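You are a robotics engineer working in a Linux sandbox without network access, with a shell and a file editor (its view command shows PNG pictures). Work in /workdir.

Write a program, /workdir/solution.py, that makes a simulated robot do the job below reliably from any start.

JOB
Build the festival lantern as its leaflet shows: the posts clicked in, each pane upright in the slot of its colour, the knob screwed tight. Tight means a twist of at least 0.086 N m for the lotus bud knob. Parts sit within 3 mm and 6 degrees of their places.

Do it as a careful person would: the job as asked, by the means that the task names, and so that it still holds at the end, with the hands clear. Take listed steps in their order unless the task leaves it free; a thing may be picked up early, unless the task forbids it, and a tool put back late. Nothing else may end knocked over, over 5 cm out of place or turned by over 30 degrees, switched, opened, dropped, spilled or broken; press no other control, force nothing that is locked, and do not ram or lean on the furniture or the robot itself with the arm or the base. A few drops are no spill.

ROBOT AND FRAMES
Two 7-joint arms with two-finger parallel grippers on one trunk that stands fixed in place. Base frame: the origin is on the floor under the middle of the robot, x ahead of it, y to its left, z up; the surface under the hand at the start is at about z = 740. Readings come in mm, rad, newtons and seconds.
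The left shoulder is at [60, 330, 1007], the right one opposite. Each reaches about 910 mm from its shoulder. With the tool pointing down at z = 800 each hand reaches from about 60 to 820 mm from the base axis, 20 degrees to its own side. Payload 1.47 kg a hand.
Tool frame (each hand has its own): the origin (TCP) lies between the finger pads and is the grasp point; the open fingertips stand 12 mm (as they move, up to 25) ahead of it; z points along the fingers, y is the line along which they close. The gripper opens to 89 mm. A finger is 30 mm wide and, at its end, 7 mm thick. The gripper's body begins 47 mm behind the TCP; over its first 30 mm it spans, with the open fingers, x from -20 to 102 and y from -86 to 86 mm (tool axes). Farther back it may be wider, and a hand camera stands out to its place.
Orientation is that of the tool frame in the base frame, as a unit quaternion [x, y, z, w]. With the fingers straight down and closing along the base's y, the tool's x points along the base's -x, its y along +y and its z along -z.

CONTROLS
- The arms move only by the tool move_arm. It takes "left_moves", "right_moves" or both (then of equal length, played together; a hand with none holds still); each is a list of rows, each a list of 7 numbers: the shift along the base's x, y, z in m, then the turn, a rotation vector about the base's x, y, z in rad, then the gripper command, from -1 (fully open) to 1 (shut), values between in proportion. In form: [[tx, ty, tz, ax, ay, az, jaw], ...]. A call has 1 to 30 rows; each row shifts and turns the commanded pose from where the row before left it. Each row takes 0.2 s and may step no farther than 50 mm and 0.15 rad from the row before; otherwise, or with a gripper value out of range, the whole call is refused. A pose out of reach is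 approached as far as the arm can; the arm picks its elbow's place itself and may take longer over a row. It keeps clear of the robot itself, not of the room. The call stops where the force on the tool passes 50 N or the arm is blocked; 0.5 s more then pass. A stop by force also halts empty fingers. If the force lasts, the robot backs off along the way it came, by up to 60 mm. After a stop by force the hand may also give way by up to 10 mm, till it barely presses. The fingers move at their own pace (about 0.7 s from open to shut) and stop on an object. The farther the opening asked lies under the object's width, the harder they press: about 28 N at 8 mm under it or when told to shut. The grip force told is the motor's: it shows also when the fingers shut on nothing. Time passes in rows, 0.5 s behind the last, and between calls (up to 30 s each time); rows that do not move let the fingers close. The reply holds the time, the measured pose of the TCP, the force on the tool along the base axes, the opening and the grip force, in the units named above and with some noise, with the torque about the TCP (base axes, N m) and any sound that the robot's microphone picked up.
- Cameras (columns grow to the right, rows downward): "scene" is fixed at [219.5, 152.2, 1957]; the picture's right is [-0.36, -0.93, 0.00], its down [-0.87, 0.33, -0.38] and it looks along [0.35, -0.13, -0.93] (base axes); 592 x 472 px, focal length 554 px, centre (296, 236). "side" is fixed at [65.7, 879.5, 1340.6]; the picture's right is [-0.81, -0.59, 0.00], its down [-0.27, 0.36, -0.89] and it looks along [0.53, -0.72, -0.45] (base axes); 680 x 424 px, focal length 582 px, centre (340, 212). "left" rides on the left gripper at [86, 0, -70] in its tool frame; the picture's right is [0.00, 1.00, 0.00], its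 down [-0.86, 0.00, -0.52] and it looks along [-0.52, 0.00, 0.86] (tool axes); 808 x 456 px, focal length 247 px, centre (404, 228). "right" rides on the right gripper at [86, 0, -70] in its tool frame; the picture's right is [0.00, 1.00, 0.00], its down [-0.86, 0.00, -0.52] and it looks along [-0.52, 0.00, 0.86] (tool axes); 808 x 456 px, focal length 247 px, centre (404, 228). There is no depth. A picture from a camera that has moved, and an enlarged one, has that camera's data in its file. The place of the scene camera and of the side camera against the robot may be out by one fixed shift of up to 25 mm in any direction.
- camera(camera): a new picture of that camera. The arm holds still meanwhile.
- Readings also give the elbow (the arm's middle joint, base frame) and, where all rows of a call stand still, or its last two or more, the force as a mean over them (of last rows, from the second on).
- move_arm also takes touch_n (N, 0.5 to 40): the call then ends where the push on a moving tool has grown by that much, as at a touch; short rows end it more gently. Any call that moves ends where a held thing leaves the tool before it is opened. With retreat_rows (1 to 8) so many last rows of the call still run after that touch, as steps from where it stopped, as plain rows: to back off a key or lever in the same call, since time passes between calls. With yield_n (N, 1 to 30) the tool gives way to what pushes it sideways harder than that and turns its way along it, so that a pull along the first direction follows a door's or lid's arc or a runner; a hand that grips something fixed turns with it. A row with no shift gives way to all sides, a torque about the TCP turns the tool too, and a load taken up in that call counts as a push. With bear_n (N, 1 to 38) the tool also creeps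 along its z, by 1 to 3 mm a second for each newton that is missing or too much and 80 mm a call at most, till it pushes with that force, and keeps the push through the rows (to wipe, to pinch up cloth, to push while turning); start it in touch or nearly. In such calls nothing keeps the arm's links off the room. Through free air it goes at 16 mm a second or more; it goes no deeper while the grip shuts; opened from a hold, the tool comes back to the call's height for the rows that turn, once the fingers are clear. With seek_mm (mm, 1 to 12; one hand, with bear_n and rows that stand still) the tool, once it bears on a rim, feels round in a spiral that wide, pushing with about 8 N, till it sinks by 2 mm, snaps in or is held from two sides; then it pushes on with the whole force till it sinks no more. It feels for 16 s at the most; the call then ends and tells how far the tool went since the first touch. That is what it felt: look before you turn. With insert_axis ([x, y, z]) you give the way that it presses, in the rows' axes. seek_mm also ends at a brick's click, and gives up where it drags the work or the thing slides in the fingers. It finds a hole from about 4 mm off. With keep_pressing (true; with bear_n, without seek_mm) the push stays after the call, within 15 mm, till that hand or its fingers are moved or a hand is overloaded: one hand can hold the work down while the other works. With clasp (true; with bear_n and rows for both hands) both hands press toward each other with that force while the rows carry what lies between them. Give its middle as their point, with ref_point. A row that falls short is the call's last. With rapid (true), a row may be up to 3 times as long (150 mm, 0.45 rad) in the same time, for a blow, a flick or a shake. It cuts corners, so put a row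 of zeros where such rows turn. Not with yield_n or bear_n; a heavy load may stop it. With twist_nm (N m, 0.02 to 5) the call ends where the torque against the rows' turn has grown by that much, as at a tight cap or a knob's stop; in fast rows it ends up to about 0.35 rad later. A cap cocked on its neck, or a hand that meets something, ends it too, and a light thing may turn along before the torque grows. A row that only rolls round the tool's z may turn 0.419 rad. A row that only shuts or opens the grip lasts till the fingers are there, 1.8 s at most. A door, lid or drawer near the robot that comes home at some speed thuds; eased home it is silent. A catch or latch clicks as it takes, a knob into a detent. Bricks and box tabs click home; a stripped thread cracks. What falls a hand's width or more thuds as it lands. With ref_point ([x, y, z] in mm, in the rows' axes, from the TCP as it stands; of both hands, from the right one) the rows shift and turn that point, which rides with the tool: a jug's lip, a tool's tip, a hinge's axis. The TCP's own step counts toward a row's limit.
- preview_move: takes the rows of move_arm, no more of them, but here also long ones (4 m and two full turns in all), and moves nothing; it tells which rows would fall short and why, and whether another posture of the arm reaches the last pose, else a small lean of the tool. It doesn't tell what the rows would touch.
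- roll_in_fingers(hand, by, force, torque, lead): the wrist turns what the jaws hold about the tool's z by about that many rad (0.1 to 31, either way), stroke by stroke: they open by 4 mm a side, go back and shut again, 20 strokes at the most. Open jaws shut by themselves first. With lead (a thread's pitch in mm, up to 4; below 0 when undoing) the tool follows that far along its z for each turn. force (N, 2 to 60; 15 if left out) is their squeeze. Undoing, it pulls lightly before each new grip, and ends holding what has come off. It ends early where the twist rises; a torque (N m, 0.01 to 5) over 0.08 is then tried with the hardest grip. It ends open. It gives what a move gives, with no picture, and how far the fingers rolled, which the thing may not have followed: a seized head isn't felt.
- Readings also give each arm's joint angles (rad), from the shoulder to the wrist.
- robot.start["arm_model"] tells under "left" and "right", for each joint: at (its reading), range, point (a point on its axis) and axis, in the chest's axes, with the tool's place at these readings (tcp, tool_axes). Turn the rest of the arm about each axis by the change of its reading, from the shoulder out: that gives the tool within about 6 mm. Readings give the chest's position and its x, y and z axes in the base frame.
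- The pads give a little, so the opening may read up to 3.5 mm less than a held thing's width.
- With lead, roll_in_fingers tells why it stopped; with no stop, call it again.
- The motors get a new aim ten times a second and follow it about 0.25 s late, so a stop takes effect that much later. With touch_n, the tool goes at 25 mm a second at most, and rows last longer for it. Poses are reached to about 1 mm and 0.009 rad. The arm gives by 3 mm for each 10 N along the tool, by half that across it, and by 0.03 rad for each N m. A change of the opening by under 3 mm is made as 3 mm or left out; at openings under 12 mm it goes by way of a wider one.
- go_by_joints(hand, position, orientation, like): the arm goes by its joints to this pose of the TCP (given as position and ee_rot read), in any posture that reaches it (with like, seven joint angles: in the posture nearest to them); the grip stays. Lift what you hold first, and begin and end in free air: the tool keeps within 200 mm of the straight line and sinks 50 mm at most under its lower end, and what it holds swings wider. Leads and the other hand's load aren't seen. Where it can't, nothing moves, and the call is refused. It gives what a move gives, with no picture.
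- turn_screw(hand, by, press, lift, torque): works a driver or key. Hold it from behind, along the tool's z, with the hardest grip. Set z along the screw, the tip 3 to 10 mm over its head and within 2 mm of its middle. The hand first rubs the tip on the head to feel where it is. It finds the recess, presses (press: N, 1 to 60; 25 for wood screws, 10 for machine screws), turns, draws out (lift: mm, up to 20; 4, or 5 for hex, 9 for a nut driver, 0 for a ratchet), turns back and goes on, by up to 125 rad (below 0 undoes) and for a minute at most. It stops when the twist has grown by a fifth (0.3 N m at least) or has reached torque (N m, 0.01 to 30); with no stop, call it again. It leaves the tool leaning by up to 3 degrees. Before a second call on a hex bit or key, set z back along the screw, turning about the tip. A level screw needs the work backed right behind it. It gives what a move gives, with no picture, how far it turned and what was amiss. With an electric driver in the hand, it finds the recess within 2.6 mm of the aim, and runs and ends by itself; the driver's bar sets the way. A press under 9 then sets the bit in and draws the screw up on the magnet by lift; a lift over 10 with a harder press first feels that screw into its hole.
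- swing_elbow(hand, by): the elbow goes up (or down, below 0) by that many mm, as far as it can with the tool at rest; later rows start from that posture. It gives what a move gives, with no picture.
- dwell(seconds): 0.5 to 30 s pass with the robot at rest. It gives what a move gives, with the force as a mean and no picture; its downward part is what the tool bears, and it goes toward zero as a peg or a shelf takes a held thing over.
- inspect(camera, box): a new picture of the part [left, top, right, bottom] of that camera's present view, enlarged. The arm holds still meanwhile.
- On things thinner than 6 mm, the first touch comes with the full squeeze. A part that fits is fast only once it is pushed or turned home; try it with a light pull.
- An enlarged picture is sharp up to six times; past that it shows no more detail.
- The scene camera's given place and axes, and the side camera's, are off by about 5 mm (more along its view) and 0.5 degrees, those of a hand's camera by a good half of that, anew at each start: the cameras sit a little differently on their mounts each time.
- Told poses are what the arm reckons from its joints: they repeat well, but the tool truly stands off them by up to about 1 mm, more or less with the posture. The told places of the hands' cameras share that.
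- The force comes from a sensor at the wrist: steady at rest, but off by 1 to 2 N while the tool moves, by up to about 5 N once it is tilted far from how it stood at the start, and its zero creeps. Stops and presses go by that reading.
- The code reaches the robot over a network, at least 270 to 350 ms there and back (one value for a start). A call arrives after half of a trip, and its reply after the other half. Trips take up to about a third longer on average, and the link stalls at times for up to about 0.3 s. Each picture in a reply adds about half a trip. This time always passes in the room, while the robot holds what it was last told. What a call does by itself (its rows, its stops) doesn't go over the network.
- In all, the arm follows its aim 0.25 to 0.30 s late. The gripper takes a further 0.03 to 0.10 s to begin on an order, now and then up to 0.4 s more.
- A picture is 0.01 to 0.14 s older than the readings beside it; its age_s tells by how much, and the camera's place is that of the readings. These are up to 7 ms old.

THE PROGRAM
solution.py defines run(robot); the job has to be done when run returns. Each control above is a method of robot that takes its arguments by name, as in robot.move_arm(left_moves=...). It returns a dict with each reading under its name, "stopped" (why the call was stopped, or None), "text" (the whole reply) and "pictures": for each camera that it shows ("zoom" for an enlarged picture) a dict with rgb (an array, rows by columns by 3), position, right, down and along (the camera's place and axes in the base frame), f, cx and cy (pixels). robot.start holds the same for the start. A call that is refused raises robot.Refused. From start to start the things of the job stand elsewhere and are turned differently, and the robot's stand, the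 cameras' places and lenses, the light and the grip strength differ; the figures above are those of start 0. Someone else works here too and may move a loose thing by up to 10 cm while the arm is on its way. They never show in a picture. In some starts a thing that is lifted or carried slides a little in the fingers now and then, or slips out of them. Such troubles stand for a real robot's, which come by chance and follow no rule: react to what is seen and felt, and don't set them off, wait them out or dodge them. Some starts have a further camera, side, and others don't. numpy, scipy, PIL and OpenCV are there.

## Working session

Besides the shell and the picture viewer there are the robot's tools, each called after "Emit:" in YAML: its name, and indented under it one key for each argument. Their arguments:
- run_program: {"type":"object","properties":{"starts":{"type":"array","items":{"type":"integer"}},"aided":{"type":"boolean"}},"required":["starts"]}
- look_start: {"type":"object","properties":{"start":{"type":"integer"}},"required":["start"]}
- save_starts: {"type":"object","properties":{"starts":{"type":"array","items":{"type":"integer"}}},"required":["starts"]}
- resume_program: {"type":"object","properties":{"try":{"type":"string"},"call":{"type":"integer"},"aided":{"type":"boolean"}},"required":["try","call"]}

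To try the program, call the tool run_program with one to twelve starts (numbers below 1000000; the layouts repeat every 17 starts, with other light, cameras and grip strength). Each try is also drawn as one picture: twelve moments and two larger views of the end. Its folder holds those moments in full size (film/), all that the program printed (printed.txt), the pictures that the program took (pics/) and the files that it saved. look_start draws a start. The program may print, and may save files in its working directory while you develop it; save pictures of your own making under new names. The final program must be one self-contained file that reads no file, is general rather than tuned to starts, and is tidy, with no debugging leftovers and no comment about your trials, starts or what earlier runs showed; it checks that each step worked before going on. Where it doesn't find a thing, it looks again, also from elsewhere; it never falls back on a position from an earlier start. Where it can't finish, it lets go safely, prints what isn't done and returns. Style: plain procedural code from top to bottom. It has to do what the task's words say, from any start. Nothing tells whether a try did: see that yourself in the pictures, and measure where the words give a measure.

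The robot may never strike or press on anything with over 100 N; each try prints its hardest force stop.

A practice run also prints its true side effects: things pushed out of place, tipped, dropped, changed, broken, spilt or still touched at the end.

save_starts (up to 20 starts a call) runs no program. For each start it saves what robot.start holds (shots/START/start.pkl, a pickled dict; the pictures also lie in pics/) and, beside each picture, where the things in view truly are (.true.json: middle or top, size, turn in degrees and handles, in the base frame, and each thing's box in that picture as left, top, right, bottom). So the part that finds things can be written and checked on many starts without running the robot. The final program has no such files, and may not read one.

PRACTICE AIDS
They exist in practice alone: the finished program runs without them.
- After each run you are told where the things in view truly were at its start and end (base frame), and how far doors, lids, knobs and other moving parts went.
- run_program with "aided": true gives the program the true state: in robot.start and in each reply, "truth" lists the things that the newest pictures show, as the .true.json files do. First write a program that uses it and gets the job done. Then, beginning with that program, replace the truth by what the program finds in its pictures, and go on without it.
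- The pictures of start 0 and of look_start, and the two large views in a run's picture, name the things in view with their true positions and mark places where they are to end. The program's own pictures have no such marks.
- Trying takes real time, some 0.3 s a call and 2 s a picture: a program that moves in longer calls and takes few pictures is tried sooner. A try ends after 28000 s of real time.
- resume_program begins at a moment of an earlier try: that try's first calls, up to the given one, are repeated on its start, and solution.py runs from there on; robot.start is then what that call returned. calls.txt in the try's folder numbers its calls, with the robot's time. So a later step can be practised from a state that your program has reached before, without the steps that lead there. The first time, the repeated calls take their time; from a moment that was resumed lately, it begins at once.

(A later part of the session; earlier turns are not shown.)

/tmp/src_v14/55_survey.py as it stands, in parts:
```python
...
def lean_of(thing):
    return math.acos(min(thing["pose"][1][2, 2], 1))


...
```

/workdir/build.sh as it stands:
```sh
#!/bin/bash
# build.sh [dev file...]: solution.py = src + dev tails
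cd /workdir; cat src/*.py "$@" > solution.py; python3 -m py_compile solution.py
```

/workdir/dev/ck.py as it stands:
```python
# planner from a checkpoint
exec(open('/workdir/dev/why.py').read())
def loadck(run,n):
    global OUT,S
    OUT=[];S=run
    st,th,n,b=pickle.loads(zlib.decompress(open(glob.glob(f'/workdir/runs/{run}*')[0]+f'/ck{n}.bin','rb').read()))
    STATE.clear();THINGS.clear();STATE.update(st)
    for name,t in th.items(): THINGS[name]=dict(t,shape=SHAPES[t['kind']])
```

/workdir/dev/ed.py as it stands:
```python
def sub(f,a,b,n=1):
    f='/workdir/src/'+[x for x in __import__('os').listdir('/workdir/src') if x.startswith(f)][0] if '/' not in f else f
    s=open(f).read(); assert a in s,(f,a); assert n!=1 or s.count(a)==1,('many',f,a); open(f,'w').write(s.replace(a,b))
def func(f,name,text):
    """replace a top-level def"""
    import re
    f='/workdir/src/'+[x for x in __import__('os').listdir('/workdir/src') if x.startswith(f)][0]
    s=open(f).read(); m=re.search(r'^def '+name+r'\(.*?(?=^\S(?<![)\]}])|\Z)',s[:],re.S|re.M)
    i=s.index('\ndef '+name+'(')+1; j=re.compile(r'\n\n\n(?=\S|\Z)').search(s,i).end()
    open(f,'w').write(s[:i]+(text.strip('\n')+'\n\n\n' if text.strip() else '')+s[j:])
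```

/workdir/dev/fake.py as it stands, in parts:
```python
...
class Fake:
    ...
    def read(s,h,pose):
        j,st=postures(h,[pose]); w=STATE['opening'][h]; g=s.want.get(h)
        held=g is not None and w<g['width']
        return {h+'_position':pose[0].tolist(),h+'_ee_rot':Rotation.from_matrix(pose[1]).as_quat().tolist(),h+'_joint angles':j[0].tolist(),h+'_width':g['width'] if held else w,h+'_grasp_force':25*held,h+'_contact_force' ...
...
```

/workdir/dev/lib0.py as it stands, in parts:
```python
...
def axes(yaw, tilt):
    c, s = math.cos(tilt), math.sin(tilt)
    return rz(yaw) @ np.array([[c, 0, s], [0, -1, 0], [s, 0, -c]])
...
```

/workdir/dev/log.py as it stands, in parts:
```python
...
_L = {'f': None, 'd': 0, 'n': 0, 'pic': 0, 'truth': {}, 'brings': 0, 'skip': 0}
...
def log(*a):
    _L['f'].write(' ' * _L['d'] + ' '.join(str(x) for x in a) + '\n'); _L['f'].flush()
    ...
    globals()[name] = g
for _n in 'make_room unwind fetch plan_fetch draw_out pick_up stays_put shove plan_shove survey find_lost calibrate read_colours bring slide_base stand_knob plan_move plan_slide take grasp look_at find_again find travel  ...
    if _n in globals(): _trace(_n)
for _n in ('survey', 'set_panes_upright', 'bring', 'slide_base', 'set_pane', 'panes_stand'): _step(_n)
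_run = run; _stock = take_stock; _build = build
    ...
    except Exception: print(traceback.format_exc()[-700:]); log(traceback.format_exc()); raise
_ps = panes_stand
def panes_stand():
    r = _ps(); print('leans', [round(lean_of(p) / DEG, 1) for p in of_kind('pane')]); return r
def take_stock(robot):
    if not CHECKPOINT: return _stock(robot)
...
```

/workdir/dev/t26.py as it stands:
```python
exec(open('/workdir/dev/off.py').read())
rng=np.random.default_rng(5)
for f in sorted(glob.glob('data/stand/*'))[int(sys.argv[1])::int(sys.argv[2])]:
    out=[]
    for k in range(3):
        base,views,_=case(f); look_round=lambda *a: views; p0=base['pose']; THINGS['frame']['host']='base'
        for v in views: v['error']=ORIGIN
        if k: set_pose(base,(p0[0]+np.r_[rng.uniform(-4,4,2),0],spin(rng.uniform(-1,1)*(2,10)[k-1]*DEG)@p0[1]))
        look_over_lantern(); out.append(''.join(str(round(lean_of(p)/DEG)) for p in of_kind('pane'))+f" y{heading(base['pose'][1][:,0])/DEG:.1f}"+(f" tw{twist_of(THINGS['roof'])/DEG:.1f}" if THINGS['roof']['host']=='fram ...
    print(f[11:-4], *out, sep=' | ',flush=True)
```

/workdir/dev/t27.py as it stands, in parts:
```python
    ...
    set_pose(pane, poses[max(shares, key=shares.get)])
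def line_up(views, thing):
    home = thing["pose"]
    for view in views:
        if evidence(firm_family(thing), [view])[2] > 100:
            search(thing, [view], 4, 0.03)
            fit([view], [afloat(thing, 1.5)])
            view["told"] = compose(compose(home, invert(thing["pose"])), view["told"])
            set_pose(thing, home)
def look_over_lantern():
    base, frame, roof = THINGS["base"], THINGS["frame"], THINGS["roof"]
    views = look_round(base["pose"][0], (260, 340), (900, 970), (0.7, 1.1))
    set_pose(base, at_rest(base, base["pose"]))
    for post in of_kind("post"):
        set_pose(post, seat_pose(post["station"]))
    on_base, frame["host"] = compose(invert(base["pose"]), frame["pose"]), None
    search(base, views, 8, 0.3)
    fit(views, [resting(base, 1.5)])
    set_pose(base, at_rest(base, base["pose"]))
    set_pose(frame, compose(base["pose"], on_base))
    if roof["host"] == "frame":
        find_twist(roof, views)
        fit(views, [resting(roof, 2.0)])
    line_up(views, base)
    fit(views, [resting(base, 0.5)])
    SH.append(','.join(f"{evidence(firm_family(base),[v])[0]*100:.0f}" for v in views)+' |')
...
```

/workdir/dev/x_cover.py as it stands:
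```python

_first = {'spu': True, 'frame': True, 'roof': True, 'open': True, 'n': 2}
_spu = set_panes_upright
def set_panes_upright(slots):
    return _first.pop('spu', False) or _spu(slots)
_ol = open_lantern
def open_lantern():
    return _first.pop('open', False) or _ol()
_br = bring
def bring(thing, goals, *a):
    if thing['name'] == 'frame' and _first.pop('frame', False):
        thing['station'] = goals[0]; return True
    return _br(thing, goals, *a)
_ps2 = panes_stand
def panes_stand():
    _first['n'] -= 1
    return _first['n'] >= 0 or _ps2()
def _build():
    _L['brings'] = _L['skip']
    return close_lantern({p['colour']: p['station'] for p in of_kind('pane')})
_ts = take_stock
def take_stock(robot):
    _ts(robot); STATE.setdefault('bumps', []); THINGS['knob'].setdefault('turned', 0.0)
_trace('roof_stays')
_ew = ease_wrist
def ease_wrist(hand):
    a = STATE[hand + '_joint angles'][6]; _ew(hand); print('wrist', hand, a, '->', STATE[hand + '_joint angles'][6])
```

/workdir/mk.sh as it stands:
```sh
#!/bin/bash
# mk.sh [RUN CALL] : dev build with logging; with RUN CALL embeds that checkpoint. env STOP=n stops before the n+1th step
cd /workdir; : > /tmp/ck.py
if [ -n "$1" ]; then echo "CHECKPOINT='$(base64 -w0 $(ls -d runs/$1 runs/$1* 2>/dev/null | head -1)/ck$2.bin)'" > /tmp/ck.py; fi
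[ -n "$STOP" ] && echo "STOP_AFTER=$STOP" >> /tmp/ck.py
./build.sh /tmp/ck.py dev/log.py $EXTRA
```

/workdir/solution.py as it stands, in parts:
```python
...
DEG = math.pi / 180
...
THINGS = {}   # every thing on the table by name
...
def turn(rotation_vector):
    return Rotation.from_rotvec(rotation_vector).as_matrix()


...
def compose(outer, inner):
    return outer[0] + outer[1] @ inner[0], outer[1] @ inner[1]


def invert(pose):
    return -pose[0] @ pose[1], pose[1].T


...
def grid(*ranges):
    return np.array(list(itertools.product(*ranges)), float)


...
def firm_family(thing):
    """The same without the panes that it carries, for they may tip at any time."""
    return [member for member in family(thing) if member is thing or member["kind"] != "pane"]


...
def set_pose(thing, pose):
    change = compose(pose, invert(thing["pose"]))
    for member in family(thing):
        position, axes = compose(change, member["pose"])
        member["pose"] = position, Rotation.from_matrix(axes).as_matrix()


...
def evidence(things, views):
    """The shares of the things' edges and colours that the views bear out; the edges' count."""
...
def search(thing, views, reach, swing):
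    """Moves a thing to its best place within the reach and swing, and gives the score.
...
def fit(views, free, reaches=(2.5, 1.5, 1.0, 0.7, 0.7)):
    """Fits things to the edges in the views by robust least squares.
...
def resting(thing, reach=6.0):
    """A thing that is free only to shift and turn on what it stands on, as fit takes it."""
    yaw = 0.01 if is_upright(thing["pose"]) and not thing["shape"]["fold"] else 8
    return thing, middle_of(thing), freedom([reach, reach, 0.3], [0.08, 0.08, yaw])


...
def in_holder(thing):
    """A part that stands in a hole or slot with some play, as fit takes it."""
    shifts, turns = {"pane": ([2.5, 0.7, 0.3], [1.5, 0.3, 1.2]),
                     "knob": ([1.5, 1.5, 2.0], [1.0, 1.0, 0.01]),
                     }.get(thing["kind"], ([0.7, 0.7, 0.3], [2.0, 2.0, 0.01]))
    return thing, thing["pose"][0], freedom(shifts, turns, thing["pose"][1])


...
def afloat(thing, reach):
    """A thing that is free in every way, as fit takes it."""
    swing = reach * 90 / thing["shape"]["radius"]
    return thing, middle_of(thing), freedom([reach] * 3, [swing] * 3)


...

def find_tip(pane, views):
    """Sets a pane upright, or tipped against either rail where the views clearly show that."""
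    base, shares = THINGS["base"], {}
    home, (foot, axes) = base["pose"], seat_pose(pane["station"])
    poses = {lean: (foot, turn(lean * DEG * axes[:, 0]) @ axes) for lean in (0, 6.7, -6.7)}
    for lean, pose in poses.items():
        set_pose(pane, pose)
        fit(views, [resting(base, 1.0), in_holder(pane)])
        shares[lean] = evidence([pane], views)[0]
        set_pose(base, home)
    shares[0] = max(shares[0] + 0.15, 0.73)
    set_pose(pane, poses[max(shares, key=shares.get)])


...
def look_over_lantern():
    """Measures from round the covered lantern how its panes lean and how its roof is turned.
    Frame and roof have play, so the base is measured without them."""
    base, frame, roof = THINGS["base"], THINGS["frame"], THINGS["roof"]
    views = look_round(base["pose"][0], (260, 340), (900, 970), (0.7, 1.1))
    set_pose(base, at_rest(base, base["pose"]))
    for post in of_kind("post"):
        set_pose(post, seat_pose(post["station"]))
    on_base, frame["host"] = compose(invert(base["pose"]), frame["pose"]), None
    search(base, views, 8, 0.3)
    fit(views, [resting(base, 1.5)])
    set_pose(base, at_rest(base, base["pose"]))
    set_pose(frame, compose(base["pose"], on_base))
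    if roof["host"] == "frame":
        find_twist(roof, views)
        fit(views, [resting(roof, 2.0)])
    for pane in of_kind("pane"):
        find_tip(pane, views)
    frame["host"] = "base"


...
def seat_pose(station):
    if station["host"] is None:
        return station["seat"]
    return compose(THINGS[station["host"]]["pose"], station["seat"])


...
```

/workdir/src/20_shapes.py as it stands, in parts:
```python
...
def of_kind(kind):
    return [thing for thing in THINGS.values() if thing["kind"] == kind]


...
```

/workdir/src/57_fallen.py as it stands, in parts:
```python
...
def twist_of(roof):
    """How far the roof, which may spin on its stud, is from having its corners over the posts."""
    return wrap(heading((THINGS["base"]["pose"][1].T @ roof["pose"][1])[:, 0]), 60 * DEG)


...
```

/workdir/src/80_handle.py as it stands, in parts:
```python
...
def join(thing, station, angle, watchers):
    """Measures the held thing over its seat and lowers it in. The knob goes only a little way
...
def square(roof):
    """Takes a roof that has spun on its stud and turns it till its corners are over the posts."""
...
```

```bash
cd /workdir && export OFFS='(-3,0,3)' N=3; OMP_NUM_THREADS=1 python3 dev/t27.py 033_start3_1 033_start3_4 034_start1_0 > /tmp/a.txt & OMP_NUM_THREADS=1 python3 dev/t27.py 033_start3_3 044_start3_0 031_start10_0 > /tmp/b.txt; wait; cat /tmp/a.txt /tmp/b.txt
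```

```text
033_start3_1 700000 y7.9 0,64,83,80,80,77,75 | 58/93/49 97/42/54 88/64/59 86/54/54 71/42/54 90/61/62
033_start3_1 700000 y6.9 0,79,86,74,78,78,76 | 58/91/51 100/46/64 85/63/59 87/53/52 64/41/53 90/60/62
033_start3_1 700000 y7.8 0,66,84,82,78,76,77 | 58/92/52 94/42/55 89/63/58 87/55/53 73/44/53 89/59/62
033_start3_4 000000 y7.2 0,71,82,81,83,72,76 | 91/57/57 90/47/70 86/64/62 85/50/51 87/45/49 88/57/63
033_start3_4 000000 y6.9 0,70,81,81,82,73,79 | 93/58/59 96/49/57 87/65/59 85/51/50 71/48/54 88/61/64
033_start3_4 000000 y7.1 0,74,84,80,83,78,75 | 91/58/60 89/52/68 85/65/61 90/52/52 86/46/55 88/61/61
034_start1_0 070000 y-20.6 91,89,77,83,86,89,90 | 94/62/64 58/90/56 86/45/44 90/53/47 93/60/74 84/51/48
034_start1_0 070000 y-20.6 91,88,76,85,84,89,90 | 94/62/63 59/91/56 85/46/45 90/53/47 93/62/74 84/51/48
034_start1_0 070000 y-20.7 92,87,79,81,85,89,91 | 94/62/64 57/90/54 86/45/44 89/53/47 93/60/74 83/52/48
033_start3_3 000000 y7.7 0,63,83,78,79,75,80 | 92/56/57 85/47/64 90/63/65 87/51/54 63/45/50 89/59/64
033_start3_3 000000 y7.0 0,64,83,74,79,80,79 | 92/54/55 95/46/66 91/65/61 84/50/53 62/45/49 90/59/62
033_start3_3 000000 y6.8 0,66,84,80,79,76,80 | 92/54/58 62/44/65 91/64/63 86/50/52 63/45/48 91/60/64
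044_start3_0 700000 y7.1 0,70,82,87,85,66,82 | 57/88/55 67/46/66 89/62/61 88/52/54 66/48/56 90/56/62
044_start3_0 700000 y8.3 0,68,87,87,83,71,80 | 57/87/56 62/42/64 86/61/60 88/50/53 69/47/55 90/58/61
044_start3_0 700000 y8.3 0,71,83,88,84,67,83 | 58/88/57 56/45/68 84/57/61 89/52/53 87/45/51 90/55/63
031_start10_0 000000 y1.5 97,0,87,84,89,86,90 | 100/52/78 89/58/53 87/60/59 85/56/53 92/51/58 90/65/80
031_start10_0 000000 y1.2 93,0,86,86,88,86,90 | 99/48/79 93/56/54 88/60/59 82/57/53 93/52/57 92/65/81
031_start10_0 000000 y1.5 96,0,63,83,89,86,90 | 100/45/70 94/55/52 87/60/58 78/55/55 91/51/59 88/65/83
```

```bash
cd /workdir && cat > /tmp/e.py <<'EOF'
exec(open('/workdir/dev/ed.py').read())
func('57','find_tip','''
def line_up(views, thing):
    """Shifts each view that shows enough of a thing till it shows it just where it is posed."""
    home = thing["pose"]
    for view in views:
        if evidence(firm_family(thing), [view])[2] > 100:
            search(thing, [view], 4, 0.03)
            fit([view], [afloat(thing, 1.5)])
            view["told"] = compose(compose(home, invert(thing["pose"])), view["told"])
            set_pose(thing, home)


def find_tip(pane, views):
    """Sets a pane upright, or tipped against either rail where the views clearly show that."""
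    base, (foot, axes), fits = THINGS["base"], seat_pose(pane["station"]), [(0.73, 0, 0)]
    home = base["pose"]
    for lean, along in grid((0, 6.7 * DEG, -6.7 * DEG), (0, 3, -3)):
        set_pose(pane, (foot + along * axes[:, 0], turn(lean * axes[:, 0]) @ axes))
        fit(views, [resting(base, 1.0), in_holder(pane)])
        fits.append((evidence([pane], views)[0] + (0 if lean else 0.15), lean, along))
        set_pose(base, home)
    _, lean, along = max(fits)
    set_pose(pane, (foot + along * axes[:, 0], turn(lean * axes[:, 0]) @ axes))
''')
sub('57','''        fit(views, [resting(roof, 2.0)])
    for pane in''','''        fit(views, [resting(roof, 2.0)])
    line_up(views, base)
    for pane in''')
EOF
python3 /tmp/e.py; ./build.sh; awk 'length>100' solution.py | head; sed -i 's/for k in range(3):/for k in (0,2):/' dev/t26.py; for i in 0 1; do OMP_NUM_THREADS=1 timeout 570 python3 dev/t26.py $i 2 > /tmp/t26_$i.txt 2>&1 & done; wait; cat /tmp/t26_[01].txt | sort
```

```text
031_start10_0 | 000000 y1.4 tw0.4 | 000000 y1.4 tw0.5
031_start11_0 | 000000 y49.6 tw0.8 | 000000 y49.6 tw0.9
031_start13_0 | 000000 y-37.6 tw0.9 | 000000 y-37.6 tw0.9
031_start14_0 | 000000 y24.8 tw0.6 | 000000 y24.7 tw0.6
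031_start3_0 | 700000 y6.9 tw-0.4 | 700000 y6.6 tw-0.1
031_start5_0 | 000000 y-36.3 tw0.5 | 000000 y-36.3 tw0.3
031_start8_0 | 000000 y-29.6 tw0.8 | 000000 y-29.5 tw0.6
032_start3_0 | 700000 y6.9 | 700000 y7.0
032_start3_1 | 700000 y7.1 tw-1.0 | 700000 y7.1 tw-1.0
032_start3_2 | 700000 y7.2 tw-0.3 | 700000 y7.7 tw-0.9
033_start3_0 | 700000 y7.1 | 700000 y7.2
033_start3_1 | 700000 y7.9 tw-0.3 | 700000 y6.7 tw0.6
033_start3_2 | 000000 y6.4 | 000000 y6.7
033_start3_3 | 000000 y7.6 tw-0.6 | 000000 y6.8 tw0.4
033_start3_4 | 000000 y7.2 tw0.3 | 000000 y7.1 tw0.3
034_start1_0 | 070000 y-20.6 | 070000 y-20.6
034_start1_1 | 000000 y-20.6 | 000000 y-20.5
034_start1_2 | 000000 y-20.6 tw0.1 | 000000 y-20.5 tw-0.0
034_start1_3 | 000000 y-23.6 tw0.5 | 000000 y-23.4 tw0.5
035_start3_0 | 700000 y7.3 tw0.8 | 700000 y7.9 tw0.2
044_start3_0 | 700000 y7.0 tw1.5 | 700000 y8.2 tw0.1
044_start3_1 | 000000 y7.4 | 000000 y7.4
```

```bash
cd /workdir && python3 - <<'EOF'
s=open('dev/log.py').read()
s=s.replace("unscrew panes_stand open_lantern","unscrew look_over_lantern loosen square open_lantern").replace("'set_pane', 'panes_stand'): _step","'set_pane', 'look_over_lantern'): _step")
s=s.replace('''_ps = panes_stand
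def panes_stand():
    r = _ps(); print('leans', [round(lean_of(p) / DEG, 1) for p in of_kind('pane')]); return r
''','')
s=s.replace("for _n in 'make_room",'''_ps = look_over_lantern
def look_over_lantern():
    _ps(); r = ''.join(str(round(lean_of(p) / DEG)) for p in of_kind('pane')); tw = twist_of(THINGS['roof']) / DEG if THINGS['roof']['host'] else 0
    log('LEANS', r, 'twist', tw)
    if r != '000000' or abs(tw) > 2: print('leans', r, f'twist {tw:.1f} #{_L["n"]}', end='; ')
    return True
for _n in 'make_room''')
open('dev/log.py','w').write(s)
s=open('dev/x_cover.py').read()
s=s.replace('''_ps2 = panes_stand
def panes_stand():
    _first['n'] -= 1
    return _first['n'] >= 0 or _ps2()
''','''_ps2 = look_over_lantern
def look_over_lantern():
    _first['n'] -= 1
    if _first['n'] < 0: _ps2()
    else:
        for p in of_kind('pane'): set_pose(p, seat_pose(p['station']))
''')
s=s.replace('''    return _br(thing, goals, *a)
''','''    if thing['name'] == 'knob' and _first['n'] < 0 and goals[0]['host'] == 'roof' and _first.pop('B', False): spoil(-8)
    r = _br(thing, goals, *a)
    if thing['name'] == 'roof' and _first['n'] < 0 and goals[0]['host'] == 'frame' and _first.pop('A', False): spoil(9)
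    return r
def spoil(deg):
    t = twist_of; globals()['twist_of'] = lambda roof: -deg * DEG
    square(THINGS['roof']); globals()['twist_of'] = t; print('spoiled', deg, _L['n'], end='; ')
''').replace("'n': 2}","'n': 2, 'A': True, 'B': True}")
s=s[:s.index('_ew = ease_wrist')]
open('dev/x_cover.py','w').write(s)
EOF
EXTRA=dev/x_cover.py ./mk.sh 031_start3 1110
```

```text
(no output)
```

Emit:
resume_program:
  try: "031_start3"
  call: 1110

```text
start 3: the program ran to its end; ended at 4164 s after 574 calls; force stops 0; side effects: none; picture: runs/045_start3/film.png
truly, at the start (base frame, mm): lantern base middle [620.0, -61.0, 756.0], turned 8.0 degrees; lantern lamp middle [856.0, -230.0, 790.0], turned 134.0 degrees; shadow drum middle [877.0, -326.0, 768.0], turned -79.0 degrees; carp pane middle [627.0, -233.0, 805.0], turned -93.0 degrees; star pane middle [731.0, -238.0, 805.0], turned -93.0 degrees; lotus pane middle [557.0, -230.0, 805.0], turned -93.0 degrees; moon pane middle [662.0, -234.0, 805.0], turned -93.0 degrees; hare pane middle [592.0, -231.0, 805.0], turned -93.0 degrees; drum pane middle [697.0, -236.0, 805.0], turned -93.0 degrees; top frame middle [646.0, 317.0, 772.0], turned -65.0 degrees; lantern roof middle [633.0, -424.0, 762.0], turned -14.0 degrees; lantern post middle [566.0, 158.0, 813.0], turned -91.0 degrees; lantern post middle [606.0, 157.0, 813.0], turned -91.0 degrees; lantern post middle [646.0, 156.0, 813.0], turned -91.0 degrees; lantern post middle [565.0, 118.0, 813.0], turned -91.0 degrees; lantern post middle [605.0, 117.0, 813.0], turned -91.0 degrees
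truly, at the end (base frame, mm): lantern base middle [486.0, -47.0, 756.0], turned 7.0 degrees; lantern lamp middle [486.0, -47.0, 808.0], turned 111.0 degrees; shadow drum middle [486.0, -47.0, 822.0], turned -72.0 degrees; carp pane middle [493.0, -115.0, 817.0], turned -173.0 degrees; star pane middle [549.0, -75.0, 817.0], turned -113.0 degrees; lotus pane middle [541.0, -6.0, 817.0], turned -53.0 degrees; moon pane middle [477.0, 22.0, 817.0], turned -173.0 degrees; hare pane middle [422.0, -20.0, 817.0], turned -113.0 degrees; drum pane middle [431.0, -89.0, 817.0], turned 127.0 degrees; top frame middle [486.0, -47.0, 914.0], turned -113.0 degrees; lantern roof middle [487.0, -47.0, 914.0], turned 0.0 degrees; lantern post middle [533.0, -111.0, 826.0], turned -94.0 degrees; lantern post middle [454.0, -120.0, 826.0], turned 132.0 degrees; lantern post middle [406.0, -56.0, 826.0], turned -86.0 degrees; lantern post middle [565.0, -37.0, 826.0], turned -42.0 degrees; lantern post middle [517.0, 27.0, 826.0], turned -114.0 degrees
leans 700000 twist -1.2 #1237; spoiled 9 1412; leans 000000 twist 6.1 #1433; spoiled -8 1471;  knob FAILED #1471-1684 613s; Not done: the knob, and what follows.
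cpu 405s calls 1684 time 4164
```

```bash
cd /workdir; cat dev/top.sh lg.sh; bash dev/top.sh 045 1400 1690 | cut -c1-200 | head -120
```

```text
#!/bin/bash
# top.sh RUN a b : returns of traced functions
W=170 /workdir/lg.sh $1 $2 $3 | grep "FOUND\|DROP\|^< .*\(False\|None\)\|^< \(plan_move\|plan_fetch\|find_fallen\|release\|lay_down\|pass_over\|put \)\|STOP.*\(pass\|left the\|block\)" | grep -v "stand_free\|straighten None" | sed 's/ T \[[^]]*\]//; s/\.[0-9]*//g; s/^< //; s/ ([0-9]*s)//' | cut -c1-${C:-110} | uniq -c | sed 's/^ *1 //; s/^ *//' | tr '\n' ';'; echo; echo
#!/bin/bash
# lg.sh RUN FROM TO : compact log between call numbers
awk -v a=$2 -v b=$3 'match($0,/#[0-9]+ t/){n=substr($0,RSTART+1,RLENGTH-3)+0} n>b{exit} n>=a' /workdir/runs/$1*/log.txt | grep -v "travel\|fit \[[0-9]*\] scene\|^ *[<>] find_lost\|^ *> \(find_again\|let_go\|plan_move\|take\|look_at\)\|^ *< \(find_again\|let_go\) True" | sed 's/stopped in row \([0-9]*\)[^:]*: \(.\{30\}\).*/STOP\1 \2/; s/{.touch_n.: \([0-9]*\)}/T\1/; s/^ *//; s/  */ /g; s/\[ /[/g' | cut -c1-${W:-125}
release True ;square None ;release True ;square None ;fit_seated False ;check_seat False ;release False ;square None ;fit_seated False ;find_fallen True;plan_move [@roof left grip0/26 0 1] ;look_at_jo
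```

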